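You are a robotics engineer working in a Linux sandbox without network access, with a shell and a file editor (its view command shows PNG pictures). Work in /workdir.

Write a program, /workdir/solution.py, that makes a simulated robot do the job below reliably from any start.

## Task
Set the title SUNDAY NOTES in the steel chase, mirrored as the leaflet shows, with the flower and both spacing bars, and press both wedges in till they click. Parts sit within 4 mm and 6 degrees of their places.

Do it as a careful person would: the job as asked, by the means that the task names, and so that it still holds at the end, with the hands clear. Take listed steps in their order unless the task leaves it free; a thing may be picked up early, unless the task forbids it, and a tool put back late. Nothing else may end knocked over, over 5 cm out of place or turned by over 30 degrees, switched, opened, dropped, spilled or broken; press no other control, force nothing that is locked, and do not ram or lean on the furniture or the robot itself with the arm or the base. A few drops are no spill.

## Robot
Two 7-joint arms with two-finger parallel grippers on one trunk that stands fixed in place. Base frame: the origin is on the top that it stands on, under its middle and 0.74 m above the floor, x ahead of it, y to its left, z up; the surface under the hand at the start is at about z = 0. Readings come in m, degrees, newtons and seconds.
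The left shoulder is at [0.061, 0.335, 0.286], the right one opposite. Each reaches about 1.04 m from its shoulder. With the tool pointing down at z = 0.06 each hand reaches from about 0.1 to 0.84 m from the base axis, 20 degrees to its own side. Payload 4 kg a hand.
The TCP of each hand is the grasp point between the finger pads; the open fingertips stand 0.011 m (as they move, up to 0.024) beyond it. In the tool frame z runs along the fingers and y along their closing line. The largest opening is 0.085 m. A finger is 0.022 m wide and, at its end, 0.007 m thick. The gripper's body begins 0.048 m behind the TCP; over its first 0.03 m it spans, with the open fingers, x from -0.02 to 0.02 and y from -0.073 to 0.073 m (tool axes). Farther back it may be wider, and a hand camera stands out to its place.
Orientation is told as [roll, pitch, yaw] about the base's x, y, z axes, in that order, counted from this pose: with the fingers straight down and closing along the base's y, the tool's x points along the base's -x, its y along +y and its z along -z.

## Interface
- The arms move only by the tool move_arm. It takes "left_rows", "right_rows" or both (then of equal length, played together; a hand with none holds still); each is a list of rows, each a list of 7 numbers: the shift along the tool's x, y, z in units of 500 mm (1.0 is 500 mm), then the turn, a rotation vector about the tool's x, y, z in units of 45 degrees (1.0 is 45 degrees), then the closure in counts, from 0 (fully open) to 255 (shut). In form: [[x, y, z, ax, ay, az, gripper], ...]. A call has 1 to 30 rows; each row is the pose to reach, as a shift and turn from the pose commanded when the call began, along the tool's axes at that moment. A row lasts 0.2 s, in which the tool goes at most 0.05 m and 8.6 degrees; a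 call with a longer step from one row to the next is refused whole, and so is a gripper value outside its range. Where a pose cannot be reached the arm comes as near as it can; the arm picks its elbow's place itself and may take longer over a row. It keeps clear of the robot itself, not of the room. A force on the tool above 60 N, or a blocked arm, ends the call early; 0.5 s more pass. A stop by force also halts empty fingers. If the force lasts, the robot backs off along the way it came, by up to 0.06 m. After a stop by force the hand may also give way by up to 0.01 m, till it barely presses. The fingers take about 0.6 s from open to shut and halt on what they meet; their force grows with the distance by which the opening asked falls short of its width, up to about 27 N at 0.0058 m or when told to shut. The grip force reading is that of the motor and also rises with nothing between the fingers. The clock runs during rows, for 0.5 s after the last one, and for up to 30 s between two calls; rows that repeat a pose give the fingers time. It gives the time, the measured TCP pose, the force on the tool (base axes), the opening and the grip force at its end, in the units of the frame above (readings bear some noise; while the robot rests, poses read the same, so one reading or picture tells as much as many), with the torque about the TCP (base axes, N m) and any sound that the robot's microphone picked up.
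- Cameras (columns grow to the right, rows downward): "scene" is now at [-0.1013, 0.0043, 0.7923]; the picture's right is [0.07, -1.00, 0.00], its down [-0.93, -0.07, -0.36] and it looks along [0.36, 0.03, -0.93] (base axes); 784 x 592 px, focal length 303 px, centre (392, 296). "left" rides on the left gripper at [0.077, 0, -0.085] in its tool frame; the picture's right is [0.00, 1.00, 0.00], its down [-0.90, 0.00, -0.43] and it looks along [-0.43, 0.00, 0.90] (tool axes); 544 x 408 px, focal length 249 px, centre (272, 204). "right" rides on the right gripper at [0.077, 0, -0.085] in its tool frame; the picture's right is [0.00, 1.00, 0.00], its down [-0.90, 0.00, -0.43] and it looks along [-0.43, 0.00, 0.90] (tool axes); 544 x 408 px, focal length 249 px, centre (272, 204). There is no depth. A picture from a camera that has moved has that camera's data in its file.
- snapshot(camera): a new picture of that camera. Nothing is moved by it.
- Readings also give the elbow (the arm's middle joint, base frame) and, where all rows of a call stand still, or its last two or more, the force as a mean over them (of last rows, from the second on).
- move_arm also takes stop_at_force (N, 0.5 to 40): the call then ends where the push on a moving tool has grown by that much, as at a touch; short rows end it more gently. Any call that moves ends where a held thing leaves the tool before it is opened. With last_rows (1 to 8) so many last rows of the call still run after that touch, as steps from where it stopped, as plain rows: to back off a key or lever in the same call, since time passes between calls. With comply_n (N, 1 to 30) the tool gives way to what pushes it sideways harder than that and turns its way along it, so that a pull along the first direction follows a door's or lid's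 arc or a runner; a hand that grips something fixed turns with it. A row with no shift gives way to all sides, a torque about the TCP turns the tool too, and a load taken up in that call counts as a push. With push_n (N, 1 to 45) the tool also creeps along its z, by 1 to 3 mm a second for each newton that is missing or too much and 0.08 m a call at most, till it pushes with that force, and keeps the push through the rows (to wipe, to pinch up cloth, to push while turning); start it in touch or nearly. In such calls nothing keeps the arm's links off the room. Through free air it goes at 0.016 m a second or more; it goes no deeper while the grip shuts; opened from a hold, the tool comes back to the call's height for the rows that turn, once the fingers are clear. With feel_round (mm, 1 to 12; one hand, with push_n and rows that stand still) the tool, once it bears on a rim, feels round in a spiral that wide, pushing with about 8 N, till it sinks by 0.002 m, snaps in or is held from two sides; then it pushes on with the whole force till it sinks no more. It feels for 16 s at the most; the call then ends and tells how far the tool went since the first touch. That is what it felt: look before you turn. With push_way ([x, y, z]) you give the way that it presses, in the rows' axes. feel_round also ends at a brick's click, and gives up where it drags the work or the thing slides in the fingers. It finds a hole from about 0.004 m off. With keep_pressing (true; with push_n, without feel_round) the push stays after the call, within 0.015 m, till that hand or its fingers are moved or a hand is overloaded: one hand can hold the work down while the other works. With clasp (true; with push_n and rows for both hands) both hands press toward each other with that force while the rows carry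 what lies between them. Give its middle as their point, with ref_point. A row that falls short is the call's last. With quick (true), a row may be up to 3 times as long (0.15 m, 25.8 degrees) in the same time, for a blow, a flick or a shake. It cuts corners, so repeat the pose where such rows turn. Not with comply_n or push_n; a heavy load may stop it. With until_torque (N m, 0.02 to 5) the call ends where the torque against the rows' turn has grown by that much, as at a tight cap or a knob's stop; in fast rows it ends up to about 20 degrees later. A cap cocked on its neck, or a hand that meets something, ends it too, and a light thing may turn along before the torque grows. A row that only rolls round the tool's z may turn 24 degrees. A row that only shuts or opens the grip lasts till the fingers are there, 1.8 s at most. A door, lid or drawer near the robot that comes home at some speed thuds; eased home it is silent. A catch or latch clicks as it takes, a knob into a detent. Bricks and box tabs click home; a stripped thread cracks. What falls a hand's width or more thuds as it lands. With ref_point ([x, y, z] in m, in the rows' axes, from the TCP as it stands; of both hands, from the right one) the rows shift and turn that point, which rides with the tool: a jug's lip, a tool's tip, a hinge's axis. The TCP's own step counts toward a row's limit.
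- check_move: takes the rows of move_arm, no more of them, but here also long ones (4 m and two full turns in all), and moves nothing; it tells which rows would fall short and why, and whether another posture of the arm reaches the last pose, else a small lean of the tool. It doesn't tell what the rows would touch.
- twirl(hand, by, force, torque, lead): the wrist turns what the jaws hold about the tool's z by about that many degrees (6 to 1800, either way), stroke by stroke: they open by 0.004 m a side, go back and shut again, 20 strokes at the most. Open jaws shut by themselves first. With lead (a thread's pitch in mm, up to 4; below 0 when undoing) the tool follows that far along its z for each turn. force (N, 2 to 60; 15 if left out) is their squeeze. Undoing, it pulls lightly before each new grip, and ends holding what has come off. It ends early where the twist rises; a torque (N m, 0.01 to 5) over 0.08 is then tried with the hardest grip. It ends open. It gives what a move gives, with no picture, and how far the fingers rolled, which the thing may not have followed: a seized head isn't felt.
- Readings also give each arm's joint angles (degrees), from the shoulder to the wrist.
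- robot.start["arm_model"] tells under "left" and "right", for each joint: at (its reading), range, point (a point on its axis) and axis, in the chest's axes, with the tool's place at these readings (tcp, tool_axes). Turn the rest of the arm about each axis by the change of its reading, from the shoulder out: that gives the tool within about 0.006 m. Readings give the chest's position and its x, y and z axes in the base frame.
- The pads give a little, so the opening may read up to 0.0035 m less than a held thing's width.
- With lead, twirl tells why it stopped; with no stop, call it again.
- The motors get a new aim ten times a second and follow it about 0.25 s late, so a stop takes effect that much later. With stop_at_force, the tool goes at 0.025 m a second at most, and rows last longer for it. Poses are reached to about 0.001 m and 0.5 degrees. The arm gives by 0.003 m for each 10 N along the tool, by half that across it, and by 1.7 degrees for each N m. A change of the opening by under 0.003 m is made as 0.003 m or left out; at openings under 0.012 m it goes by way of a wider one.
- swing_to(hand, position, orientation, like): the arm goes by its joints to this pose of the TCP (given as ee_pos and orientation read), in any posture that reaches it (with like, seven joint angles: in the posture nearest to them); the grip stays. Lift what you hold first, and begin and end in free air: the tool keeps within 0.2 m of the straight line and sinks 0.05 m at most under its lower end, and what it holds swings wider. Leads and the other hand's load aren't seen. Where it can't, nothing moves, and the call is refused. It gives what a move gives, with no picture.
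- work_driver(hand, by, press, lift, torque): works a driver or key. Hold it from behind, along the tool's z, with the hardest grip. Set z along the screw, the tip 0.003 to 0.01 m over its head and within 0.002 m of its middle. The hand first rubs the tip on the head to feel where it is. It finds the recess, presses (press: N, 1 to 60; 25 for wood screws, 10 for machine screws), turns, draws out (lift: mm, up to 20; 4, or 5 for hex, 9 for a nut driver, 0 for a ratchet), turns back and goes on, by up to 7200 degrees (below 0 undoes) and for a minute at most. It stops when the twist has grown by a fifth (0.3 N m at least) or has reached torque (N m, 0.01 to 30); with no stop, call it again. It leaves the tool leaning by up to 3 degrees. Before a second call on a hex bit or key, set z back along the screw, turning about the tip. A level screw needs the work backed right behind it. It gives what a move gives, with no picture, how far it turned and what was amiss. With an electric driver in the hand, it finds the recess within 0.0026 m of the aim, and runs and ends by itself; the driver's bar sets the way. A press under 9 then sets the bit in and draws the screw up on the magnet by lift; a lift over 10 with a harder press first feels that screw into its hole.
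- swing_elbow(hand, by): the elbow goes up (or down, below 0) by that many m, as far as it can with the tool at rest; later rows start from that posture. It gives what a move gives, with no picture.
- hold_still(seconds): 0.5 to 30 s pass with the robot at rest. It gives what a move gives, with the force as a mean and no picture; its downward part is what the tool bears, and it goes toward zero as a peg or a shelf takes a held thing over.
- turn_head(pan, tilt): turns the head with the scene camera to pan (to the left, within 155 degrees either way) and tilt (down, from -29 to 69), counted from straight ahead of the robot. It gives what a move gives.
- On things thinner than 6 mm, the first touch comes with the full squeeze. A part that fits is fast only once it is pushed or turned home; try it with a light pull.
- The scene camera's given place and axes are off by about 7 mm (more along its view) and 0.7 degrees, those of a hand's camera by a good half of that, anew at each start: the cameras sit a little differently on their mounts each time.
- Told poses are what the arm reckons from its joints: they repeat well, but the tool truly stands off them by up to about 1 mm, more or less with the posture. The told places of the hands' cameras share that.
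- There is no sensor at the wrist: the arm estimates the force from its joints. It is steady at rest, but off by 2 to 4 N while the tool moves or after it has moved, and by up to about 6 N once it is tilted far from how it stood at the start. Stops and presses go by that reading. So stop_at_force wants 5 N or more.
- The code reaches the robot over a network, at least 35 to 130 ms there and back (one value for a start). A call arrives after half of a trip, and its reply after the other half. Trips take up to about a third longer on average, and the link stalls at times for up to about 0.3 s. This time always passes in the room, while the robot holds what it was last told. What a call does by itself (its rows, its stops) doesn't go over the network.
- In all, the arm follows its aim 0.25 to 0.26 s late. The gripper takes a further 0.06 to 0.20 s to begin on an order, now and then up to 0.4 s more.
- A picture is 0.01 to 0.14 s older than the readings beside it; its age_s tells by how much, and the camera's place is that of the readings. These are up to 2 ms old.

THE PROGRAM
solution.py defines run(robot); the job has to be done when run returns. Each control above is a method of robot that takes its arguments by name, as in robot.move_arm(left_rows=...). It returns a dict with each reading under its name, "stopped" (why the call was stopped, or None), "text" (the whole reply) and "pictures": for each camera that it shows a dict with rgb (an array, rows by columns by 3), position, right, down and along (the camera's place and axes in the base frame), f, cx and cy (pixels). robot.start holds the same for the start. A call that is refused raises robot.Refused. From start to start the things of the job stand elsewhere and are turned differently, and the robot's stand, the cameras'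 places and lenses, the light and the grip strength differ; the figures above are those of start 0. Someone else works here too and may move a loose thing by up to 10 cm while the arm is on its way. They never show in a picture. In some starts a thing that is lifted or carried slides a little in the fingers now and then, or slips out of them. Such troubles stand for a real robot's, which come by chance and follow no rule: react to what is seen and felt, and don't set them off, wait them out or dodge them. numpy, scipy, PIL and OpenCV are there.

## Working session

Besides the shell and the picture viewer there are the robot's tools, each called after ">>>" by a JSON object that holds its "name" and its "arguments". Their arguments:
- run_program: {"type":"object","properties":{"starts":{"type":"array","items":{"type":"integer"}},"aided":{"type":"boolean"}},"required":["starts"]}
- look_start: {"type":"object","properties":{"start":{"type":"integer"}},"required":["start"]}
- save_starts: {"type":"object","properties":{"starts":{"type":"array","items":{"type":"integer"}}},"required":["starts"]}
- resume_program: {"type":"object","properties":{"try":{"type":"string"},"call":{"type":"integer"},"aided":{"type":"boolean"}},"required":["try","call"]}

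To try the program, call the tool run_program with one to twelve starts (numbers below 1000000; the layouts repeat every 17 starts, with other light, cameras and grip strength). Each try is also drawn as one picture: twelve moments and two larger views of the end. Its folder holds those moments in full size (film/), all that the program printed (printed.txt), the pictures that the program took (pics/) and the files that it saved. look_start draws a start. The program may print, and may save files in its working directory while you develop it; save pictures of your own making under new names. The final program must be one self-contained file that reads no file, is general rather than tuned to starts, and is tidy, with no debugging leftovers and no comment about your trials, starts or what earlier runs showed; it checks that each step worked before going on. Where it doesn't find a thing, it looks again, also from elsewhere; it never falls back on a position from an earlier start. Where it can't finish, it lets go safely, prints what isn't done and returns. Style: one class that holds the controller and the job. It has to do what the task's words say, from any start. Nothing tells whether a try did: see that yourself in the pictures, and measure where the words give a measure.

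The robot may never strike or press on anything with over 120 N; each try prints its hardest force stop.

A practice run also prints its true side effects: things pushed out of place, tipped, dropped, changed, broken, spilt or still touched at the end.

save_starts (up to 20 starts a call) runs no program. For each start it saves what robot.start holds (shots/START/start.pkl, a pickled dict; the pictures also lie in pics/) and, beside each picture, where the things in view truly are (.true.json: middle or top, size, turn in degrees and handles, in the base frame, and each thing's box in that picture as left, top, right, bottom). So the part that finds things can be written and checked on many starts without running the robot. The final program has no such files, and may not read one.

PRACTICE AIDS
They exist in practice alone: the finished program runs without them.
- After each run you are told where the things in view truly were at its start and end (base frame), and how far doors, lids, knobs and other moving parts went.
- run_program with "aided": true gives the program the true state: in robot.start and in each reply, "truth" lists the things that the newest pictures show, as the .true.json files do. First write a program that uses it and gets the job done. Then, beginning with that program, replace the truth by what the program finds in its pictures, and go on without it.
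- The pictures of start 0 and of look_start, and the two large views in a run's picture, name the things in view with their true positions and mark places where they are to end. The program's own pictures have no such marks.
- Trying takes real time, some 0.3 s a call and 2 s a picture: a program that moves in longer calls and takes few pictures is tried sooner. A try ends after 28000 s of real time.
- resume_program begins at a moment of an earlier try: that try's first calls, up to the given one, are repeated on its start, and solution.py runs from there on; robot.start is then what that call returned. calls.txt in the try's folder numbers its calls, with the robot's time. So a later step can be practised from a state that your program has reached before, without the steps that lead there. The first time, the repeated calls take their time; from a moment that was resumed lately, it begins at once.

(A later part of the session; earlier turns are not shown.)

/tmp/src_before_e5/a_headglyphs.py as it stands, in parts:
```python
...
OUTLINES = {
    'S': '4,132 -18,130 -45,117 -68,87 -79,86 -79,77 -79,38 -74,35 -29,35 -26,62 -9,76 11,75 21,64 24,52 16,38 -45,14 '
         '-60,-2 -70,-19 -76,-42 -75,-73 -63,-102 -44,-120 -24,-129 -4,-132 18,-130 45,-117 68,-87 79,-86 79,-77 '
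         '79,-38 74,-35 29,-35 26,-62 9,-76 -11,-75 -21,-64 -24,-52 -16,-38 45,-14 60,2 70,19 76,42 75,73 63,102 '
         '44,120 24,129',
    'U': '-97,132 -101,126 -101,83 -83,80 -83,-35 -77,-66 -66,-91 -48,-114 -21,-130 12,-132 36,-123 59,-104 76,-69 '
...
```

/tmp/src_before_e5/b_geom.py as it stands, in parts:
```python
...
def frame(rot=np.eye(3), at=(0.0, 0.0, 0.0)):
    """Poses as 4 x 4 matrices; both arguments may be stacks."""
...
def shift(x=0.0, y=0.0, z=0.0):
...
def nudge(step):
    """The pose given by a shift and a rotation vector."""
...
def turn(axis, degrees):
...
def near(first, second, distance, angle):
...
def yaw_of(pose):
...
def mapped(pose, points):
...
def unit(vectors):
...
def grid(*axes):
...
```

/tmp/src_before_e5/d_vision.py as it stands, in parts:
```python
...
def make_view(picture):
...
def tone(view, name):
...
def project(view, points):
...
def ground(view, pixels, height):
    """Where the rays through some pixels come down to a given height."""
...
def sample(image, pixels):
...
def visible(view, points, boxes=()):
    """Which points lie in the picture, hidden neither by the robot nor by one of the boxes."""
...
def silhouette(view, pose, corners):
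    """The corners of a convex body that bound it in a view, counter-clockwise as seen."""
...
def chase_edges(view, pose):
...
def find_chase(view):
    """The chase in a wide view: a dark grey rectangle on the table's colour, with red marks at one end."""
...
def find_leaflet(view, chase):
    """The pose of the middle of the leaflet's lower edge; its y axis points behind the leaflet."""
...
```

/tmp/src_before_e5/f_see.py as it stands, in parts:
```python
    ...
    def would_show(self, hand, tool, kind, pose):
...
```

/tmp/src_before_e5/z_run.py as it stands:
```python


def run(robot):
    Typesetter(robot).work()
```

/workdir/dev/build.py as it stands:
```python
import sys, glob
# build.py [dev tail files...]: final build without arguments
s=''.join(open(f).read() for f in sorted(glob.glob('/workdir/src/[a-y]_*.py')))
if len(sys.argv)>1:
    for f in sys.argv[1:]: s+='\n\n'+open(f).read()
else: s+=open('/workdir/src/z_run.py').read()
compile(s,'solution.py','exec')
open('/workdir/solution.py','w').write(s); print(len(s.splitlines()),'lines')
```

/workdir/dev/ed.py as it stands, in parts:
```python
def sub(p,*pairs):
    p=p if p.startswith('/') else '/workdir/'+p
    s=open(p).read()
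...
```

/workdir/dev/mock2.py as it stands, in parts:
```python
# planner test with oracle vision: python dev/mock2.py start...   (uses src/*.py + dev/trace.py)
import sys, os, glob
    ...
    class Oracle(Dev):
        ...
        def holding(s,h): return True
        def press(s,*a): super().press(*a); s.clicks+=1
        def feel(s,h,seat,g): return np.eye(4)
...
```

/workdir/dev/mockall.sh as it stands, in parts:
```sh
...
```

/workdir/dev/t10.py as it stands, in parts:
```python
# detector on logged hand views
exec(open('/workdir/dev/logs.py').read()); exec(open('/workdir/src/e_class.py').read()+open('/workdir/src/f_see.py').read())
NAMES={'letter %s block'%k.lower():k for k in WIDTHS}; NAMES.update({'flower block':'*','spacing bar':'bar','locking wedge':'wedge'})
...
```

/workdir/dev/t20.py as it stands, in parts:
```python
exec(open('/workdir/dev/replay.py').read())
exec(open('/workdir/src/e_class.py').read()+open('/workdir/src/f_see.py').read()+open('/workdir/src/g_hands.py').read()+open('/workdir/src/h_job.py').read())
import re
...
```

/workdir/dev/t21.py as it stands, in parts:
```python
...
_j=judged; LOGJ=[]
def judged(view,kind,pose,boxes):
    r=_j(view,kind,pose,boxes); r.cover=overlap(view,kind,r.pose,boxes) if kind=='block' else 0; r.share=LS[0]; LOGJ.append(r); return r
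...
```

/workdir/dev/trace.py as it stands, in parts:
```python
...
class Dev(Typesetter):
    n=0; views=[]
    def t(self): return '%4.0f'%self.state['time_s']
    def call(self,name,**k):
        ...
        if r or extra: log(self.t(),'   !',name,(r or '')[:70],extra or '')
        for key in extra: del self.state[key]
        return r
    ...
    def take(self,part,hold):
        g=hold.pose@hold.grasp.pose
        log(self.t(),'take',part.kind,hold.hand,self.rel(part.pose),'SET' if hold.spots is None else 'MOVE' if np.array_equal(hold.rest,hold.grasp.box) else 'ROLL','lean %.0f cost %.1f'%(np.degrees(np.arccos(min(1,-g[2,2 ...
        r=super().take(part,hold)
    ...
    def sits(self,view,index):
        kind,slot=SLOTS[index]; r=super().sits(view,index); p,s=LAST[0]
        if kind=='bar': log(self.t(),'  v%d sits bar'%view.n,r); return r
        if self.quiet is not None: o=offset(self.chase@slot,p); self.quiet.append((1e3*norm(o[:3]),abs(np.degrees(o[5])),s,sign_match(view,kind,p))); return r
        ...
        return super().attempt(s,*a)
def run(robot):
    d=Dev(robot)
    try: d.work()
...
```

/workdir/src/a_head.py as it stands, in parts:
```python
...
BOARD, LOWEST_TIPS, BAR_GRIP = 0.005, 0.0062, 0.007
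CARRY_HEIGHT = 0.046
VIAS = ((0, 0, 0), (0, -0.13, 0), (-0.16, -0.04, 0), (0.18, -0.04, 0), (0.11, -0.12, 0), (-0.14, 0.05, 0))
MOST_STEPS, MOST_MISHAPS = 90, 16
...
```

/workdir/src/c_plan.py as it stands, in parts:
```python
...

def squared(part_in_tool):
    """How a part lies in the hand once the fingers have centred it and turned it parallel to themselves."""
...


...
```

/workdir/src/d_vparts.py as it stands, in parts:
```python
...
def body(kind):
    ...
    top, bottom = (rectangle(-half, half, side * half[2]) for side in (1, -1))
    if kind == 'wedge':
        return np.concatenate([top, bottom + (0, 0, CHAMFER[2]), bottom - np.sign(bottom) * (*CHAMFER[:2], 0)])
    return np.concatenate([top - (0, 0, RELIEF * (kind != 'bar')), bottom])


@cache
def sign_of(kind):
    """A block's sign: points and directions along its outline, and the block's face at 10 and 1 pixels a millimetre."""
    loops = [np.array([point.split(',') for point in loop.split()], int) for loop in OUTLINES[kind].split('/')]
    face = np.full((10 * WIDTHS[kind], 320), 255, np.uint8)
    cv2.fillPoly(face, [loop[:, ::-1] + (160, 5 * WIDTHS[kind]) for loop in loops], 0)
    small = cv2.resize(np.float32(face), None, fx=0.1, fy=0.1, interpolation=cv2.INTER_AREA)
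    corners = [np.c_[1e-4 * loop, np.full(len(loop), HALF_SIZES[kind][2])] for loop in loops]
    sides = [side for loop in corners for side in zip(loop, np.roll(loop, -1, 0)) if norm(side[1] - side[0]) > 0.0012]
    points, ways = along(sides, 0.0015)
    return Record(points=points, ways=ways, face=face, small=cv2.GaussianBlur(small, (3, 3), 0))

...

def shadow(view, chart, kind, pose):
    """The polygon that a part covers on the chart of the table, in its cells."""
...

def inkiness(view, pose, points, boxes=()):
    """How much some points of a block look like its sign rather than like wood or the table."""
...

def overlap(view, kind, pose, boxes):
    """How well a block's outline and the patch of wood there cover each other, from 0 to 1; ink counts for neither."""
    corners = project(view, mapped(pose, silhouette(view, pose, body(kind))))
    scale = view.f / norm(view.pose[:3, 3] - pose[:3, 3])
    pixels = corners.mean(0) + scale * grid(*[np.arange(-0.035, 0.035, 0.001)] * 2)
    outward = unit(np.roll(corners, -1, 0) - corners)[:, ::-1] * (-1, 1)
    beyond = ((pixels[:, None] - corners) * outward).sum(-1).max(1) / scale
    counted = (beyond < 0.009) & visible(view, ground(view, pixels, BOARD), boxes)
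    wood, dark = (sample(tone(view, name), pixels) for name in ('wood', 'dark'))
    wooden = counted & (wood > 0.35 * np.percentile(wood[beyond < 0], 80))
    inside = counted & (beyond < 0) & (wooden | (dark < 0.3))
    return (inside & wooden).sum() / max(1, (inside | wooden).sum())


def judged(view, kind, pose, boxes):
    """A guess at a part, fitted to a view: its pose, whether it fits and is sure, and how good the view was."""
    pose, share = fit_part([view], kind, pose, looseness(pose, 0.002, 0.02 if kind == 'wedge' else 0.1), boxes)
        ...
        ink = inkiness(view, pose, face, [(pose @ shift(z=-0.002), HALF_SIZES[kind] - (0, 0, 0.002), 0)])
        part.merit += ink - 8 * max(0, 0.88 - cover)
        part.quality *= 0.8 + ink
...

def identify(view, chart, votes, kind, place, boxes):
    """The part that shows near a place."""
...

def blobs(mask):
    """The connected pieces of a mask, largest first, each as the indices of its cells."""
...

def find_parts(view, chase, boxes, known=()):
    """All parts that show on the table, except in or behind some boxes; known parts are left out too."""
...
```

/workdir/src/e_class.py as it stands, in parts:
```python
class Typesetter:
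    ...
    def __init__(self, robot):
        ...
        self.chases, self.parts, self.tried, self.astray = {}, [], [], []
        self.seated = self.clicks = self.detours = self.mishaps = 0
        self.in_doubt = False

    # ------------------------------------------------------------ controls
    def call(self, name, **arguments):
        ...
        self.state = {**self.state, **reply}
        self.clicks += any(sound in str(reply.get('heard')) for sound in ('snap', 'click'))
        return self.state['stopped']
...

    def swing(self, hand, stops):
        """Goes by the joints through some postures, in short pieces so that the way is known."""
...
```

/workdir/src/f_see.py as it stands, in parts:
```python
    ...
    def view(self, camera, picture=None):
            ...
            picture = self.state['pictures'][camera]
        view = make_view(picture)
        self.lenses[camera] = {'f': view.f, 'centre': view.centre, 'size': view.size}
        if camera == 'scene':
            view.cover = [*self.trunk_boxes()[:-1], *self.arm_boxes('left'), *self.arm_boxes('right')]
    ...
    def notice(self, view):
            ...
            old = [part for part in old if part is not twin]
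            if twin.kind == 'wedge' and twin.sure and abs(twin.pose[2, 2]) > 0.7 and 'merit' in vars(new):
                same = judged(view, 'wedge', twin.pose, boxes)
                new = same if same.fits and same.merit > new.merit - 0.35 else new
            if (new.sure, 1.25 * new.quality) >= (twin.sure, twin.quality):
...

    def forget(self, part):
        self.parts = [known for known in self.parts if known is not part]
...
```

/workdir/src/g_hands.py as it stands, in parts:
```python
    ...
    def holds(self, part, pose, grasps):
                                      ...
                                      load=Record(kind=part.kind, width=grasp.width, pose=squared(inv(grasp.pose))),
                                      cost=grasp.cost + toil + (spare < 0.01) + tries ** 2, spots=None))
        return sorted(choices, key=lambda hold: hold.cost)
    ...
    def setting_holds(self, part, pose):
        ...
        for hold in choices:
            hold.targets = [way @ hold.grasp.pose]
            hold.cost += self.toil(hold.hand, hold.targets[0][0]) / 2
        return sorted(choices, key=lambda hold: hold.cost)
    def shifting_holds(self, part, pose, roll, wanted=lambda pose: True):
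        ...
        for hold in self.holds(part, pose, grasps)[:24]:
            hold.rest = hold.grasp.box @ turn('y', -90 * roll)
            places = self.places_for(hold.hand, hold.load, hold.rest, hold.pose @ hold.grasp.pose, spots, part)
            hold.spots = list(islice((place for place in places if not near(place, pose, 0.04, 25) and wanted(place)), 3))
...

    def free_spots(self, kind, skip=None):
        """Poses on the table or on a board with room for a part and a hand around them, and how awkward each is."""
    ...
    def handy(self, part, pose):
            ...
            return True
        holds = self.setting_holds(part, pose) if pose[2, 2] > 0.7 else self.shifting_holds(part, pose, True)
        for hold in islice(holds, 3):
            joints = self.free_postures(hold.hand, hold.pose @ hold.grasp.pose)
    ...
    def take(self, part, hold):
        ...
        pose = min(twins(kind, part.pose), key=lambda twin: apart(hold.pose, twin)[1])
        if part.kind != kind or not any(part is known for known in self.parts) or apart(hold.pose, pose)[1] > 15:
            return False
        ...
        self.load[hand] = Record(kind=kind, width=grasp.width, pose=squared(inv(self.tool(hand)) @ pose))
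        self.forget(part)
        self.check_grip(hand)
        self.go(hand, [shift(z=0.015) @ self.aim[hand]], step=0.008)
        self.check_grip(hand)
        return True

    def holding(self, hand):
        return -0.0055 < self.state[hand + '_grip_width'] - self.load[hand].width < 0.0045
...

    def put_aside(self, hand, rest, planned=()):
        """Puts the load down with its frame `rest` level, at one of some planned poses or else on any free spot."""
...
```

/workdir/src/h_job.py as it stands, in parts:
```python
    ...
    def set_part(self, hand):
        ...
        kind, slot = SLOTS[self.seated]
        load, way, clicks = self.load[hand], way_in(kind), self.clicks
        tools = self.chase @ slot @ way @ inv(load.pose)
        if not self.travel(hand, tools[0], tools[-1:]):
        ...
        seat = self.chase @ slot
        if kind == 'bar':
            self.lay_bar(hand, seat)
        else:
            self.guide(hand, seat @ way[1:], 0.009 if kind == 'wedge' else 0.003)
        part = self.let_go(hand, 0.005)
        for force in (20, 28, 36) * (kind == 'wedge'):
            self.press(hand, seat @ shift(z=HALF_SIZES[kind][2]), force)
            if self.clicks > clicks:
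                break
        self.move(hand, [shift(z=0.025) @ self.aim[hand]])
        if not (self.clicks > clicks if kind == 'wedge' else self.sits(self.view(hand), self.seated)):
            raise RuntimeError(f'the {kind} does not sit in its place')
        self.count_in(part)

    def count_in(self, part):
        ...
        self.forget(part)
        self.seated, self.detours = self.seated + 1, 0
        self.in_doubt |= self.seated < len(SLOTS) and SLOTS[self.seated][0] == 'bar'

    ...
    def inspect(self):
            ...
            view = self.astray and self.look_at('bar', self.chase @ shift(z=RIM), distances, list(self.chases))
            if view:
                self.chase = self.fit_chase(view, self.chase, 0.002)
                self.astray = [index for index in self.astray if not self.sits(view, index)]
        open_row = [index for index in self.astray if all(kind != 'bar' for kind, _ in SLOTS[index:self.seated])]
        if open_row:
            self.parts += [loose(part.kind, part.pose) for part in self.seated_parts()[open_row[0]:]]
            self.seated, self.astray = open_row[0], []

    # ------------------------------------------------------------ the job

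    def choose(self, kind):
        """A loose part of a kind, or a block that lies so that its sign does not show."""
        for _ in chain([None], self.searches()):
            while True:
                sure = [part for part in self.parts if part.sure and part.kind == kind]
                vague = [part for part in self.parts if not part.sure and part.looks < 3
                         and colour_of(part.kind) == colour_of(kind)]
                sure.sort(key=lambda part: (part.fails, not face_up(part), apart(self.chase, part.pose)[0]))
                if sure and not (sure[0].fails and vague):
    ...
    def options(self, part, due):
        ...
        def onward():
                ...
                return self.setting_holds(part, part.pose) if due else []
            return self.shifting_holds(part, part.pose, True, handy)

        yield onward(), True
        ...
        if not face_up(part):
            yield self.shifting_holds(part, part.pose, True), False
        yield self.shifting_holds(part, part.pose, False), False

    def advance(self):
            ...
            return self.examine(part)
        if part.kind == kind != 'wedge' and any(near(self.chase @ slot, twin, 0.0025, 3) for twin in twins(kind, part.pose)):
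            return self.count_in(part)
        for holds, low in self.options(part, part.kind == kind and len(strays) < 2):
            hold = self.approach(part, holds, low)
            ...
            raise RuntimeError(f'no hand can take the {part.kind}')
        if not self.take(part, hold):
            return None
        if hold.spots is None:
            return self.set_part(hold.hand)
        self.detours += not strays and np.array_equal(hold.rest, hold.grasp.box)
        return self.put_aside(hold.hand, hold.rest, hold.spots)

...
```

```bash
cd /workdir && cat > /tmp/e6.py <<'EOF'
exec(open('/workdir/dev/ed.py').read())
cut('src/d_vparts.py','def shadow','def inkiness','''def shadow(chart, kind, pose):
    """The polygon that a part covers on a chart, in its cells."""
    places = ground(chart.view, project(chart.view, mapped(pose, body(kind))), CHART_HEIGHT)
    return cv2.convexHull(np.float32(mapped(inv(chart.pose), places)[:, 1::-1] / CHART_CELL))[:, 0]


def slid(chart, kind, poses):
    """Slides a part from each of some poses to where it covers most votes nearby: their sums, and the new poses."""
    reach = 65 if kind == 'bar' else 26
    middle = shadow(chart, kind, poses[0]).mean(0)
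    window = cv2.getRectSubPix(chart.votes[kind], (2 * reach + 1, 2 * reach + 1), middle.tolist())
    scores, slides = [], []
    for pose in poses:
        corners = shadow(chart, kind, pose)
        low = np.floor(corners.min(0))
        stamp = np.zeros(np.minimum(corners.max(0) - low + 2, 2 * reach).astype(int)[::-1], np.float32)
        cv2.fillConvexPoly(stamp, np.int32(np.round(16 * (corners - low))), 1, shift=4)
        _, score, _, corner = cv2.minMaxLoc(cv2.matchTemplate(window, stamp, cv2.TM_CCORR))
        scores.append(score)
        slides.append(chart.pose[:3, :2] @ (corner + middle - reach - low)[::-1] * CHART_CELL)
    return np.array(scores), frame(at=np.array(slides)) @ poses


def resting_poses(kind, place):
    """The ways in which a part may lie on the table at a place."""
    yaws = turn('z', np.arange(0, 180, 4 if kind == 'bar' else 10))
    return np.array([resting(kind, yaw @ turn(*side), place) for side in RESTING_SIDES[kind] for yaw in yaws])


def match_outline(chart, kind, place):
    """The likeliest resting poses of a part whose colour shows near a place."""
    scores, poses = slid(chart, kind, resting_poses(kind, place))
    chosen = []
    for index in np.argsort(-scores):
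        if scores.max() - scores[index] <= 0.4 * abs(scores.max()) \\
                and not any(near(pose, twin, 1, 45) for pose in chosen for twin in turn('z', [0, 180]) @ poses[index]):
            chosen.append(poses[index])
    return chosen


''')
sub('src/d_vparts.py',"""    wood, dark = (sample(tone(view, name), pixels) for name in ('wood', 'dark'))
    wooden = counted""","""    wood, dark, red = (sample(tone(view, name), pixels) for name in ('wood', 'dark', 'red'))
    counted &= red < 0.55
    wooden = counted""")
cut('src/d_vparts.py','def identify','def blobs','''def identify(chart, kind, place, boxes):
    """The part that rests near a place."""
    view = chart.view
    if view.f / norm(view.pose[:3, 3] - place) < LEAST_SCALE:
        return Record(kind=kind, pose=match_outline(chart, kind, place)[0], sure=False, quality=0)
    if kind == 'block':
        fits = [fit for fit in (judged(view, *guess, boxes) for guess in read_sign(view, place)) if fit.fits]
        if fits:
            return max(fits, key=lambda fit: fit.merit)
    poses = match_outline(chart, kind, place)
    if kind != 'bar':
        poses += [pose @ turn('x', 180) for pose in poses if abs(pose[2, 2]) < 0.5]
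    return max((judged(view, kind, pose, boxes) for pose in poses), key=lambda fit: fit.merit)


def tumbled(charts, kind, place, boxes):
    """The pose of a part near a place from two views, however it leans and whatever it lies on; or None."""
    views, eyes = [chart.view for chart in charts], np.array([chart.view.pose[:3, 3] for chart in charts])
    poses = np.concatenate([resting_poses(kind, place), frame(Rotation.random(1500, 0).as_matrix(), place)])
    scores, poses = map(np.array, zip(*(slid(chart, kind, poses) for chart in charts)))
    best, best_merit = None, 0.7
    for index in np.argsort(-scores.sum(0))[:12]:
        rays = unit(poses[:, index, :3, 3] - eyes)
        across = np.eye(3) - rays[:, :, None] * rays[:, None]
        guess = frame(poses[0, index, :3, :3], np.linalg.solve(across.sum(0), np.einsum('vij,vj', across, eyes)))
        for flip in turn('x', [0, 180] if kind == 'wedge' else [0]):
            pose, share = fit_part(views, kind, guess @ flip, np.array([0.005] * 3 + [0.2] * 3), boxes)
            cover = np.mean([overlap(view, kind, pose, boxes) for view in views])
            if -0.004 < corners_of(kind, pose)[:, 2].min() < 0.035 and (share + 2 * cover) / 3 > best_merit:
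                best, best_merit = pose, (share + 2 * cover) / 3
    if best is not None and kind != 'wedge' and best[2, 2] < 0:
        return best @ turn('x', 180)
    return best


''')
cut('src/d_vparts.py','def find_parts',None,'''def make_chart(view, chase, boxes, known):
    """A view laid out on the table. For each kind of part, a cell votes 1 if it has its colour, else -1.

    Cells that are hidden, or that show one of the known parts, do not vote.
    """
    pose = chase @ shift(*TABLE[0], CHART_HEIGHT)
    axes = [np.arange(0, high - low, CHART_CELL) for low, high in zip(*TABLE)]
    places = mapped(pose, grid(*axes, [0])).reshape(len(axes[0]), -1, 3)
    marks = [(chase @ shift(*np.mean(mark, 0), RIM), (*np.ptp(mark, axis=0) / 2, 0), 0.003) for mark in RED_MARKS]
    coarse = places[1::3, 1::3]
    seen = visible(view, coarse, boxes) & (unit(view.pose[:3, 3] - coarse)[..., 2] > 0.4)
    seen, unmarked = (cv2.erode(cv2.resize(np.uint8(mask), places.shape[1::-1], interpolation=cv2.INTER_NEAREST), None)
                      for mask in (seen, seen & visible(view, coarse, marks)))
    votes = {kind: np.float32((seen if kind == 'bar' else unmarked) * (2.0 * mask - 1))
             for kind, mask in colour_masks(view, places, seen > 0).items()}
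    chart = Record(view=view, pose=pose, places=places, votes=votes)
    for part in known:
        strike(chart, part, {'*': ('block', 'wedge'), 'wedge': ('block', 'wedge'), 'bar': ['bar']}.get(part.kind, ['block']), 0)
    return chart


def strike(chart, part, kinds, vote):
    corners = np.int32(np.round(shadow(chart, part.kind, part.pose)))
    for kind in kinds:
        cv2.fillConvexPoly(chart.votes[kind], corners, vote)
        cv2.polylines(chart.votes[kind], [corners], True, vote, 3)


def find_parts(view, chase, boxes, known=()):
    """All parts that show on the table, except in or behind some boxes; known parts are left out too."""
    chart, parts = make_chart(view, chase, boxes, known), []
    for kind, votes in chart.votes.items():
        for _ in range(20):
            cells = next(iter(blobs(np.uint8(votes > 0))), [])
            if len(cells) * CHART_CELL ** 2 < LEAST_AREA[kind]:
                break
            cell = cells[norm(cells - cells.mean(0), axis=1).argmin()]
            parts.append(identify(chart, kind, chart.places[tuple(cell)], [*boxes, *boxes_of(known)]))
            strike(chart, parts[-1], chart.votes, -1)
            cv2.circle(votes, cell[::-1].tolist(), 4, -1, -1)
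    return parts
''')
cut('src/d_vparts.py','def overlap','def judged','''def overlap(view, kind, pose, boxes):
    """How well a part's outline and the patch of its colour cover each other, from 0 to 1; signs count for neither."""
    corners = project(view, mapped(pose, silhouette(view, pose, body(kind))))
    scale = view.f / norm(view.pose[:3, 3] - pose[:3, 3])
    pixels = corners.mean(0) + scale * grid(*[np.linspace(-1, 1, 70)] * 2) * (HALF_SIZES[kind].max() + 0.019)
    outward = unit(np.roll(corners, -1, 0) - corners)[:, ::-1] * (-1, 1)
    beyond = ((pixels[:, None] - corners) * outward).sum(-1).max(1) / scale
    counted = (beyond < 0.009) & visible(view, ground(view, pixels, BOARD), boxes)
    colour, dark, red = (sample(tone(view, name), pixels) for name in (colour_of(kind), 'dark', 'red'))
    counted &= (red < 0.55) | (kind == 'wedge')
    coloured = counted & (colour > (0.35 if kind == 'block' else 0.55) * np.percentile(colour[beyond < 0], 80))
    inside = counted & (beyond < 0) & (coloured | (dark < 0.3) | (kind != 'block'))
    return (inside & coloured).sum() / max(1, (inside | coloured).sum())


''')
sub('src/f_see.py','''            if twin.kind == 'wedge' and twin.sure and abs(twin.pose[2, 2]) > 0.7 and 'merit' in vars(new):
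                same = judged(view, 'wedge', twin.pose, boxes)
''','''            if twin.sure and 'merit' in vars(new) and (twin.kind, abs(twin.pose[2, 2]) > 0.7) in (('wedge', 1), ('bar', 0)):
                same = judged(view, twin.kind, twin.pose, boxes)
''','''        if view:
            self.notice(view)

    def survey''','''        if view:
            self.notice(view)
            if part.looks > 1 and not part.sure and self.knows(part):
                self.puzzle_out(part, view)

    def puzzle_out(self, part, view):
        """Looks at a part from a little aside as well, to find its pose if it does not simply rest on the table."""
        hand, seated = view.camera, self.seated_parts()
        for tool in self.aim[hand] @ frame(at=[(0, 0.06, 0), (0, -0.06, 0), (-0.05, 0, 0), (0.05, 0, 0)]):
            if self.would_show(hand, tool, 'block', part.pose) and self.sweep_to(hand, tool):
                kind = part.kind if part.kind in RESTING_SIDES else 'block'
                charts = [make_chart(each, self.chase, self.room_boxes(), seated) for each in (view, self.view(hand))]
                pose = tumbled(charts, kind, part.pose[:3, 3], [*boxes_of(seated), *self.rim_boxes()])
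                if pose is not None:
                    vars(part).update(kind=kind, pose=pose, sure=True, quality=CLOSE_LOOK)
                return

    def survey''','''    def forget(self, part):''','''    def knows(self, part):
        return any(part is known for known in self.parts)

    def forget(self, part):''',"        view = make_view(picture)\n","        view = make_view(picture)\n        view.camera = camera\n")
sub('src/c_plan.py','''def squared(''','''def tipping_grasps(pose):
    """Grasps on a bar that lies on its side, each with the tool's pose that leans it over one of its lower edges."""
    for box in QUARTER_TURNS[np.argsort(-(pose @ QUARTER_TURNS)[:, 2, 2])[:4]]:
        for grasp in grasps_on('bar', box, [0], 0.0125) if abs(box[0, 0]) > 0.5 else ():
            edge = box @ shift(0, *HALF_SIZES['bar'][:0:-1] * (1, -1))
            grasp.tipped = edge @ turn('x', -TIPPING) @ inv(edge) @ grasp.pose
            yield grasp


def squared(''')
sub('src/a_head.py',"CARRY_HEIGHT = 0.046\n","CARRY_HEIGHT, TIPPING = 0.046, 48\n")
sub('src/g_hands.py',"cost=grasp.cost + toil + (spare < 0.01) + tries ** 2, spots=None))","cost=grasp.cost + toil + (spare < 0.01) + tries ** 2))",
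"""            hold.targets = [way @ hold.grasp.pose]
""","""            hold.targets, hold.purpose = [way @ hold.grasp.pose], 'set'
""",
"""            hold.rest = hold.grasp.box @ turn('y', -90 * roll)
""","""            hold.rest, hold.purpose = hold.grasp.box @ turn('y', -90 * roll), 'roll' if roll else 'move'
""",
"""    def free_spots(""",'''    def turning_holds(self, part, pose, wanted=lambda pose: True):
        """The holds with which a part that is not face up gets a quarter turn; a bar is tipped over where it lies."""
        if part.kind != 'bar':
            yield from self.shifting_holds(part, pose, True, wanted)
            return
        for hold in self.holds(part, pose, tipping_grasps(pose)):
            hold.targets, hold.purpose = [frame(at=[(0, 0, 0.025), (0, 0, 0.01)]) @ hold.pose @ hold.grasp.tipped], 'tip'
            if self.can_put(hold.hand, part, hold.grasp.width + 0.004, hold.targets[0]):
                yield hold

    def free_spots(''',
"else self.shifting_holds(part, pose, True)\n","else self.turning_holds(part, pose)\n",
"not any(part is known for known in self.parts)","not self.knows(part)",
"""        self.forget(part)
        self.check_grip(hand)
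""","""        self.forget(part)
        if kind == 'bar' and abs(abs(self.state[hand + '_grip_width'] - grasp.width) - 0.004) < 0.001:
            part = self.let_go(hand, 0.012)
            part.pose, part.sure = max(part.pose @ turn('x', [90, -90]), key=lambda pose: pose[2, 2]), True
            return False
        self.check_grip(hand)
""",
"""    def put_aside(""",'''    def tip_over(self, hand, tool):
        """Stands a bar on one of its lower edges, leaning so far that it falls flat once the fingers are gone."""
        if not self.travel(hand, shift(z=0.025) @ tool, [shift(z=0.01) @ tool]):
            raise RuntimeError('no way to tip the bar over')
        self.check_grip(hand)
        self.move(hand, [shift(z=-0.001) @ tool], step=0.002, stop_at_force=6)
        part = self.let_go(hand, 0.005)
        part.pose = resting('bar', turn('z', yaw_of(part.pose)), part.pose[:3, 3])
        self.move(hand, [shift(z=0.04) @ self.aim[hand]])

    def put_aside(''')
sub('src/h_job.py',"""        load, way, clicks = self.load[hand], way_in(kind), self.clicks
""","""        load, way = self.load[hand], way_in(kind)
""","""        for force in (20, 28, 36) * (kind == 'wedge'):
            self.press(hand, seat @ shift(z=HALF_SIZES[kind][2]), force)
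            if self.clicks > clicks:
                break
        self.move(hand, [shift(z=0.025) @ self.aim[hand]])
        if not (self.clicks > clicks if kind == 'wedge' else self.sits(self.view(hand), self.seated)):
            raise RuntimeError(f'the {kind} does not sit in its place')
        self.count_in(part)
""",'''        if kind == 'wedge':
            return self.drive_in(hand, part)
        self.move(hand, [shift(z=0.025) @ self.aim[hand]])
        if not self.sits(self.view(hand), self.seated):
            raise RuntimeError(f'the {kind} does not sit in its place')
        return self.count_in(part)

    def drive_in(self, hand, wedge):
        """Presses the wedge that stands in the next slot, harder each time, till it has clicked."""
        for force in (20, 28, 36):
            self.press(hand, self.chase @ SLOTS[self.seated][1] @ shift(z=HALF_SIZES['wedge'][2]), force)
            if self.clicked:
                self.move(hand, [shift(z=0.025) @ self.aim[hand]])
                return self.count_in(wedge)
        raise RuntimeError('the wedge does not click')
''',"self.seated, self.detours = self.seated + 1, 0\n","self.seated, self.detours, self.clicked = self.seated + 1, 0, False\n",
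"""        if kind == 'bar':
            top = mapped(seat, grid(*[np.linspace(0.003 - half, half - 0.003, 20) for half in HALF_SIZES[kind][:2]], [0.007]))
            blue = sample(tone(view, 'blue'), project(view, top[visible(view, top, boxes)])) > 0.5
            return blue.sum() > 0.9 * len(blue)
""","""        if kind not in OUTLINES:
            inset = HALF_SIZES[kind] - (0.003, 0.003, 0)
            top = mapped(seat, inset * grid(*[np.linspace(-1, 1, 20)] * 2, [1]))
            coloured = sample(tone(view, colour_of(kind)), project(view, top[visible(view, top, boxes)])) > 0.5
            return coloured.sum() > 0.9 * len(coloured)
""",
"""                self.astray = [index for index in self.astray if not self.sits(view, index)]
""","""                self.astray = [index for index in self.astray if not self.sits(view, index)]
                for kind, slot in SLOTS[self.seated:self.seated + 1]:
                    if kind == 'wedge' and self.sits(view, self.seated):
                        self.parts.append(Record(**{**vars(loose(kind, self.chase @ slot)), 'sure': True}))
""",
"            return self.shifting_holds(part, part.pose, True, handy)\n","            return self.turning_holds(part, part.pose, handy)\n",
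"            yield self.shifting_holds(part, part.pose, True), False\n","            yield self.turning_holds(part, part.pose), False\n",
"""        if part.kind == kind != 'wedge' and any(near(self.chase @ slot, twin, 0.0025, 3) for twin in twins(kind, part.pose)):
            return self.count_in(part)
""","""        placed = part.kind == kind and any(near(self.chase @ slot, twin, 0.003, 4) for twin in twins(kind, part.pose))
        if placed and kind != 'wedge':
            return self.count_in(part)
""","""        if not self.take(part, hold):
            return None
        if hold.spots is None:
            return self.set_part(hold.hand)
        self.detours += not strays and np.array_equal(hold.rest, hold.grasp.box)
""","""        if placed and hold.purpose == 'set':
            return self.drive_in(hold.hand, part)
        if not self.take(part, hold):
            return None
        if hold.purpose == 'set':
            return self.set_part(hold.hand)
        if hold.purpose == 'tip':
            return self.tip_over(hold.hand, part.pose @ hold.grasp.tipped)
        self.detours += not strays and hold.purpose == 'move'
""")
sub('src/e_class.py',"""        self.seated = self.clicks = self.detours = self.mishaps = 0
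        self.in_doubt = False
""","""        self.seated = self.detours = self.mishaps = 0
        self.in_doubt = self.clicked = False
""","self.clicks += any(","self.clicked |= any(")
sub('dev/trace.py',"'SET' if hold.spots is None else 'MOVE' if np.array_equal(hold.rest,hold.grasp.box) else 'ROLL'","hold.purpose.upper()",
"    n=0; views=[]\n","    n=0; views=[]; clicks=0\n","        for key in extra: del","        self.clicks+='snap' in str(extra)\n        for key in extra: del",
"        if kind=='bar': log(self.t(),'  v%d sits bar'%view.n,r); return r","        if kind not in OUTLINES: log(self.t(),'  v%d sits'%view.n,kind,r); return r",
"    def swing(self","""    def puzzle_out(self,part,view):
        super().puzzle_out(part,view); log(self.t(),'  PUZZLE v%d'%self.n,part.kind,part.sure,self.rel(part.pose),np.round(part.pose[2,:3],2).tolist())
    def swing(self""","def run(robot):\n    d=Dev(robot)","def run(robot):\n    d=DEV(robot)","def run(robot):","DEV=Dev\ndef run(robot):")
sub('dev/mock2.py',"s.clicks+=1","s.clicked=True")
EOF
python /tmp/e6.py && cat > dev/drops.py <<'EOF'
# lets parts fall on purpose, near the chase
RATE,ONLY=0.5,None
class Dropper(Dev):
    doom=None; drops=0; dropped=None
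    def take(self,part,hold):
        self.doom=None; r=super().take(part,hold)
        if self.dropped is None: self.dropped=[]; self.rng=np.random.default_rng(int(1e4*self.robot.start['pictures']['scene']['rgb'].mean()))
        rate=RATE*(1.8 if part.kind in ('bar','wedge') else 0.8)
        if r and hold.purpose=='set' and self.dropped.count(self.seated)<1 and self.rng.random()<rate and (ONLY is None or self.seated in ONLY):
            self.doom=self.rng.uniform(0.012,0.075) if self.rng.random()<0.85 else 0.004
        return r
    def call(self,name,**k):
        h=next((x for x in HANDS if x+'_rows' in k and self.load[x]),None)
        if name=='move_arm' and h and self.doom and self.seated<16:
            rows=np.array(k[h+'_rows']); P=self.aim[h]@nudge(rows[:,:6]*([0.5]*3+[np.pi/4]*3))@self.load[h].pose
            d=norm((P-self.chase@SLOTS[self.seated][1])[:,:2,3],axis=1); hit=np.flatnonzero(d<self.doom)
            if len(hit):
                i=hit[0]; rows=rows[:i+2].tolist(); self.doom=None; self.dropped.append(self.seated); self.mishaps-=1
                self.opening[h]=self.load[h].width+0.012; c=int(255*(1-self.opening[h]/FULL_OPENING))
                rows=[[*r[:6],c if j>=i else 255] for j,r in enumerate(rows)]; rows+=[rows[-1]]
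                super().call(name,**{h+'_rows':rows}); t=self.robot.snapshot(camera=h).get('truth') or []
                t=[x for x in t if TN.get(x['name'])==self.load[h].kind]; t=min(t,key=lambda x:norm(x['centre']-P[i,:3,3]),default=None)
                log(self.t(),'DROP',self.load[h].kind,'from',self.rel(P[i]),'to',t and (self.rel(shift(*t['centre'])),'tilt %.0f'%t['tilt']))
                return 'dropped'
        return super().call(name,**k)
    def attempt(self,step,*a):
        global print
        p=print; print=lambda *a,**k: None if 'dropped' in str(a) else __import__('builtins').print(*a,**k)
        return super().attempt(step,*a)
DEV=Dropper
MOST_STEPS=130
EOF
python dev/build.py dev/trace.py && python dev/t21.py 22:9 -63 24 27 28 29 30 | grep -- '->'; python dev/t21.py 22:14 -68 -16 162 163 164 166; python dev/t19.py | cut -d'|' -f1; python dev/t10.py 1 | tail -5; timeout 500 python dev/t11.py 0 57 | tail
```

```text
1966 lines
22:9 27 -> [('block', True, 1223, 0)]
22:9 28 -> [('block', True, 1523, 0)]
22:9 29 -> [('block', True, 2405, 0)]
22:9 30 -> [('block', False, 1018, 2)]
22:14 162 -> [('wedge', False, 1452, 0)]
     wedge [-1.  0.  0.] [-63.  -16.1  14.3] merit 0.95 share 0.76 cover 0.00 fits
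     wedge [-0.  1.  0.] [-66.4 -16.5  15.5] merit 0.87 share 0.76 cover 0.00 fits
     wedge [-1. -0.  0.] [-63.1 -15.3  14.3] merit 0.85 share 0.68 cover 0.00 
     wedge [-0. -0.  1.] [-68.5 -16.7  22.3] merit 0.84 share 0.68 cover 0.00 
     wedge [ 0. -1.  0.] [-68.6 -16.5  16.8] merit 0.59 share 0.54 cover 0.00 
22:14 163 -> []
22:14 164 -> []
22:14 166 -> []
21:0 67 -> [] 
21:0 68 -> [('block', True, 1645, np.int64(0))] 
21:0 69 -> [('block', True, 1519, np.int64(0))] 
21:0 70 -> [('block', True, 1457, np.int64(0))] 
21:0 72 -> [('block', True, 1617, np.int64(0))] 
21:0 73 -> [('block', True, 1824, np.int64(0))] 
20:6 23 -> [('block', True, 2715, np.int64(1))] 
20:6 24 -> [('block', True, 1715, np.int64(0))] 
20:6 25 -> [('block', True, 2378, np.int64(0))] 
20:0 60 -> [('block', False, 824, np.int64(2))] 
20:0 61 -> [('block', False, 429, np.int64(2))] 
20:0 62 -> [('block', True, 2595, np.int64(0))] 
20:0 63 -> [('block', True, 1056, np.int64(0))] 
20:0 64 -> [('block', True, 2093, np.int64(0))] 
block S 90 1 [-0.24 -0.97  0.  ] 1.82 2117
block S 90 2 [ 0.25  0.97 -0.  ] 1.06 1095
block S 90 4 [-0.27 -0.96 -0.  ] 1.22 1115
Counter({'ok': 403, 'vague': 283, 'views': 263, 'time': 130.99262857437134, 'ghost': 30, 'vague near': np.int64(17), 'WRONG': 1, 'WRONG near': np.int64(0)})
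{'S': (51, np.float64(0.9), 1.05), '*': (25, np.float64(0.93), 1.12), 'Y': (26, np.float64(0.92), 1.12), 'T': (46, np.float64(0.93), 1.13), 'bar': (9, np.float64(1.37), 1.4), 'N': (41, np.float64(0.95), 1.11), 'wedge': (63, np.float64(0.96), 1.25), 'D': (19, np.float64(0.94), 1.08), 'E': (24, np.float64(0.91), 1.07), 'O': (23, np.float64(0.95), 1.13), 'U': (52, np.float64(0.97), 1.13), 'A': (25, np.float64(1.0), 1.11)}
36 15 11 
37 15 15 
40 14 14 
45 15 12 miss D [0.306, 0.424] 99
47 14 13 miss S [0.497, 0.116] 29; miss D [0.454, 0.279] 28; miss Y [0.11, 0.04] 66; miss T [0.527, -0.125] 25; miss S [0.512, 0.416] 35; miss wedge [0.485, 0.193] 30; miss wedge [0.481, 0.0] 28; ghost wedge [-0.04  0.17]; ghost wedge [0.15 0.17]; ghost block [0.27 0.21]; ghost block [-0.12  0.14]; ghost block [-0.25  0.2 ]; ghost block [0.04 0.18]
50 15 15 
53 15 12 
54 15 15 miss O [0.464, -0.445] 26; ghost block [0.38 0.15]
55 16 13 miss wedge [0.616, 0.166] 27; ghost wedge [-0.1  -0.12]
[0.0104 0.0173 0.0224]
```

```bash
cd /workdir && python - <<'EOF'
exec(open('/workdir/dev/ed.py').read())
sub('src/d_vparts.py',"near(pose, twin, 1, 45)","near(pose, twin, np.inf, 45)")
EOF
python dev/t21.py 20:6 -332 -107 23 24 25; cat dev/t11.py; cat dev/lib.py | head -30
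```

```text
20:6 23 -> [('block', True, 2715, 1)]
     block [ 0.26 -0.97 -0.  ] [-333.2 -107.7   17.3] merit 1.98 share 0.78 cover 0.90 fits
     block [-1. -0.  0.] [-331.9 -107.8    9.7] merit 1.46 share 1.00 cover 0.89 fits
     block [-1.  0.  0.] [-331.9 -105.6    9.6] merit 1.31 share 1.00 cover 0.89 fits
     block [-0. -0. -1.] [-332.2 -104.9   10.5] merit 1.10 share 0.76 cover 0.91 fits
     block [ 0.23  0.97 -0.  ] [-333.5 -105.1   17.8] merit 0.99 share 0.61 cover 0.89 fits
20:6 24 -> [('block', True, 1715, 0)]
     block [-0.99 -0.   -0.16] [-334.3 -107.4   11.6] merit 1.76 share 0.61 cover 0.92 fits
     block [-0. -0. -1.] [-334.8 -108.2   12. ] merit 1.03 share 0.70 cover 0.97 
     block [0.12 0.98 0.14] [-337.7 -106.3   18.4] merit 0.88 share 0.53 cover 0.91 
     block [-0.98  0.    0.17] [-334.4 -105.3   11.8] merit 0.81 share 0.65 cover 0.92 
     T [0. 0. 1.] [-345.1 -120.7   12.6] merit 0.69 share 0.26 cover 0.00 
20:6 25 -> [('block', True, 2376, 0)]
     block [-1. -0. -0.] [-332.9 -108.1   10.1] merit 1.81 share 0.65 cover 0.97 fits
     block [-0.   -0.99 -0.12] [-336.8 -108.4   17.4] merit 1.46 share 0.53 cover 0.84 fits
     block [0.17 0.97 0.15] [-335.2 -106.2   17.9] merit 1.04 share 0.66 cover 0.93 fits
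     block [-0.  0. -1.] [-333.  -106.6   10.2] merit 0.99 share 0.68 cover 0.98 fits
     block [-1.  0. -0.] [-332.8 -105.6   10.3] merit 0.83 share 0.66 cover 0.98 
# detector on scene shots
exec(open('/workdir/dev/logs.py').read()); exec(open('/workdir/src/e_class.py').read()+open('/workdir/src/f_see.py').read())
NAMES={'letter %s block'%k.lower():k for k in WIDTHS}; NAMES.update({'flower block':'*','spacing bar':'bar','locking wedge':'wedge'})
E=[]
for s in range(int(sys.argv[1]),int(sys.argv[2])):
    st=shot(s); d=Typesetter(Record(start=st)); v=d.view('scene',st['pictures']['scene']); d.chase=find_chase(v); d.leaflet=find_leaflet(v,d.chase)[0]
    truth=[t for t in json.load(open(f'/workdir/shots/{s}/pics/000_scene.true.json'))['things'] if t['name'] in NAMES]
    ps=find_parts(v,d.chase,d.room_boxes()); out=[]
    for t in truth:
        k=NAMES[t['name']]; c=[norm(p.pose[:2,3]-t['centre'][:2]) for p in ps if colour_of(p.kind)==colour_of(k)]
        if min(c+[1])>0.025:
            if visible(v,np.array([t['centre']]),d.room_boxes())[0]: out.append('miss %s %s %.0f'%(k,t['centre'][:2],min(c+[1])*1e3))
        else: E.append(min(c))
    for p in ps:
        if min(norm(p.pose[:2,3]-t['centre'][:2]) for t in truth if colour_of(NAMES[t['name']])==colour_of(p.kind))>0.025: out.append('ghost %s %s'%(p.kind,(inv(d.chase)@p.pose)[:2,3].round(2)))
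    if out or len(truth)<16: print(s,len(truth),len(ps),'; '.join(out))
print(np.percentile(E,[50,90,99]))
import pickle, json, glob, sys, time
for f in sorted(glob.glob('/workdir/src/[a-d]_*.py')): exec(compile(open(f).read(),f,'exec'))
np.set_printoptions(suppress=True,linewidth=170,precision=4)
def shot(s): return pickle.load(open(f'/workdir/shots/{s}/start.pkl','rb'))
def draw(im,view,pts,col=(0,255,0),sc=1):
    for p in project(view,pts): cv2.circle(im,tuple(np.round((p+0.5)*sc-0.5).astype(int).tolist()),1 if sc>1 else 0,col,-1)
```

View /workdir/dev/m1.png

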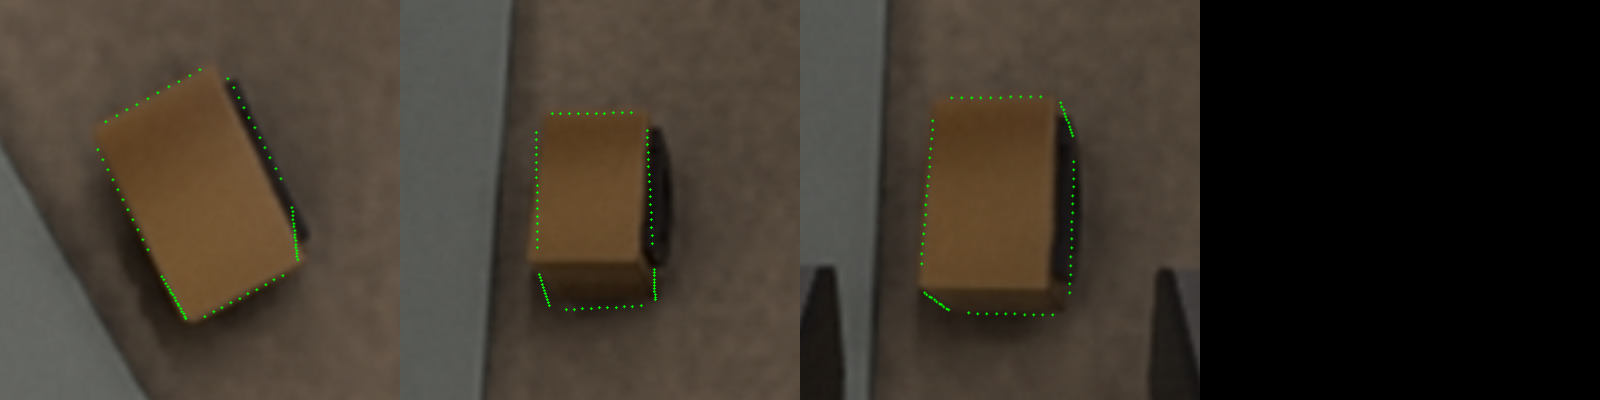

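```bash
cd /workdir && python - <<'EOF'
exec(open('/workdir/dev/ed.py').read())
sub('src/d_vparts.py',"part.merit += ink - 8 * max(0, 0.88 - cover)","part.merit += ink - 8 * max(0, 0.88 - cover) - 3 * np.sort(np.abs(pose[2, :3]))[1]")
EOF
python dev/t19.py | cut -d'|' -f1 | tr '\n' ';' | sed 's/np.int64//g'; cat > /tmp/t.py <<'EOF'
exec(open('/workdir/dev/logs.py').read()); exec(open('/workdir/src/e_class.py').read()+open('/workdir/src/f_see.py').read())
st=shot(47); d=Typesetter(Record(start=st)); v=d.view('scene',st['pictures']['scene']); d.chase=find_chase(v); l,s=find_leaflet(v,d.chase); print(d.chase,l,s)
im=cv2.resize(st['pictures']['scene']['rgb'][...,::-1].copy(),None,fx=2,fy=2)
for n,p,w in chase_edges(v,d.chase): draw(im,v,mapped(d.chase,p),(0,255,255),2)
cv2.imwrite('/workdir/dev/m1.png',im[200:900,300:1300])
EOF
python /tmp/t.py
```

```text
21:0 67 -> [] ;21:0 68 -> [('block', True, 1645, (0))] ;21:0 69 -> [('block', True, 1519, (0))] ;21:0 70 -> [('block', True, 1457, (0))] ;21:0 72 -> [('block', True, 1617, (0))] ;21:0 73 -> [('block', True, 1824, (0))] ;20:6 23 -> [('block', True, 1450, (0))] ;20:6 24 -> [('block', True, 1715, (0))] ;20:6 25 -> [('block', True, 2376, (0))] ;20:0 60 -> [('block', False, 795, (1))] ;20:0 61 -> [('block', False, 429, (2))] ;20:0 62 -> [('block', True, 2595, (0))] ;20:0 63 -> [('block', True, 1056, (0))] ;20:0 64 -> [('block', True, 2093, (0))] ;[[ 0.0007  1.      0.005   0.2882]
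 [-1.      0.0007  0.0007  0.1414]
 [ 0.0007 -0.005   1.     -0.0132]
 [ 0.      0.      0.      1.    ]] [[-0.0576  0.9983  0.0001  0.5232]
 [-0.9983 -0.0576  0.0002  0.1322]
 [ 0.0003 -0.0001  1.     -0.0158]
 [ 0.      0.      0.      1.    ]] 0.38461538461538464
```

View /workdir/dev/m1.png

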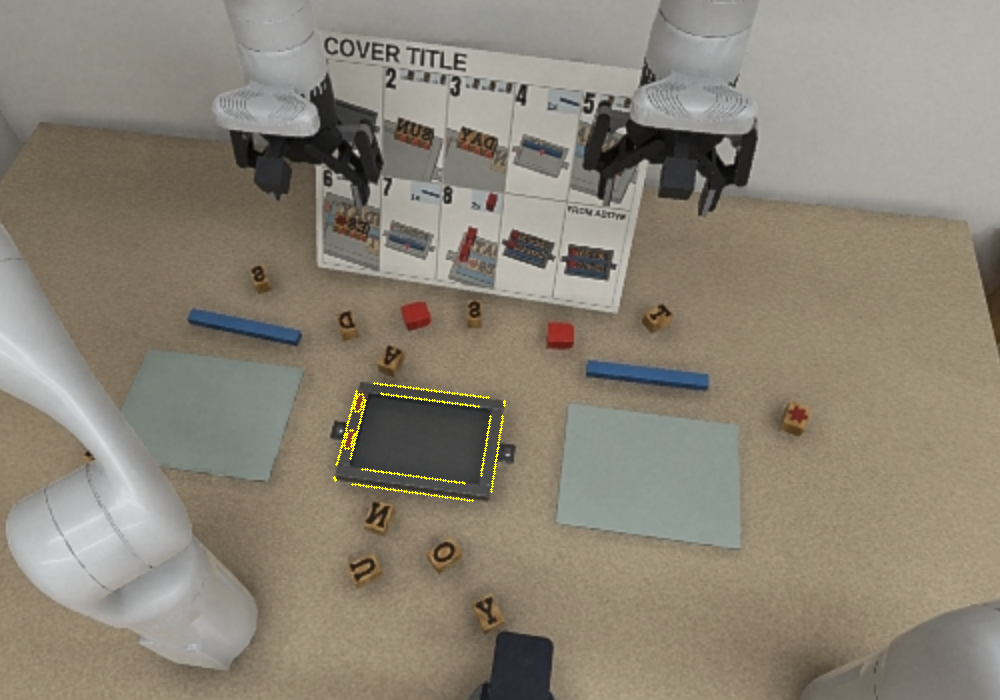

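```bash
cd /workdir && timeout 300 dev/mockall.sh 0 6 2>&1 | cut -c1-200; python dev/build.py dev/trace.py dev/drops.py; cat > dev/story.sh <<'EOF'
#!/bin/bash
# what came of each drop
for r in "$@"; do echo "== $r"; awk '/DROP/{d=1} d&&/DROP|TROUBLE|PUZZLE| take |taken False|inspect|Error/{if($0!~/dropped/)print} d&&/sits .* True|snap/{d=0}' $r/trace.txt | sed 's/RuntimeError: //; s/; the comm.*\[/ [/; s/  */ /g; s/array//g; s/ cost.*//; s/worst mm.*//' | cut -c1-${W:-130} | head -${N:-60}; done
EOF
chmod +x dev/story.sh
```

```text
start 0 seated 16 sim 556 s, 421 calls, 88 pics, cpu 32 s 2 hands; aside 5 swings 6 loaded 0 trouble 0 
start 6 seated 16 sim 626 s, 458 calls, 92 pics, cpu 36 s 2 hands; aside 6 swings 10 loaded 0 trouble 0 {'A': 1}
1999 lines
```

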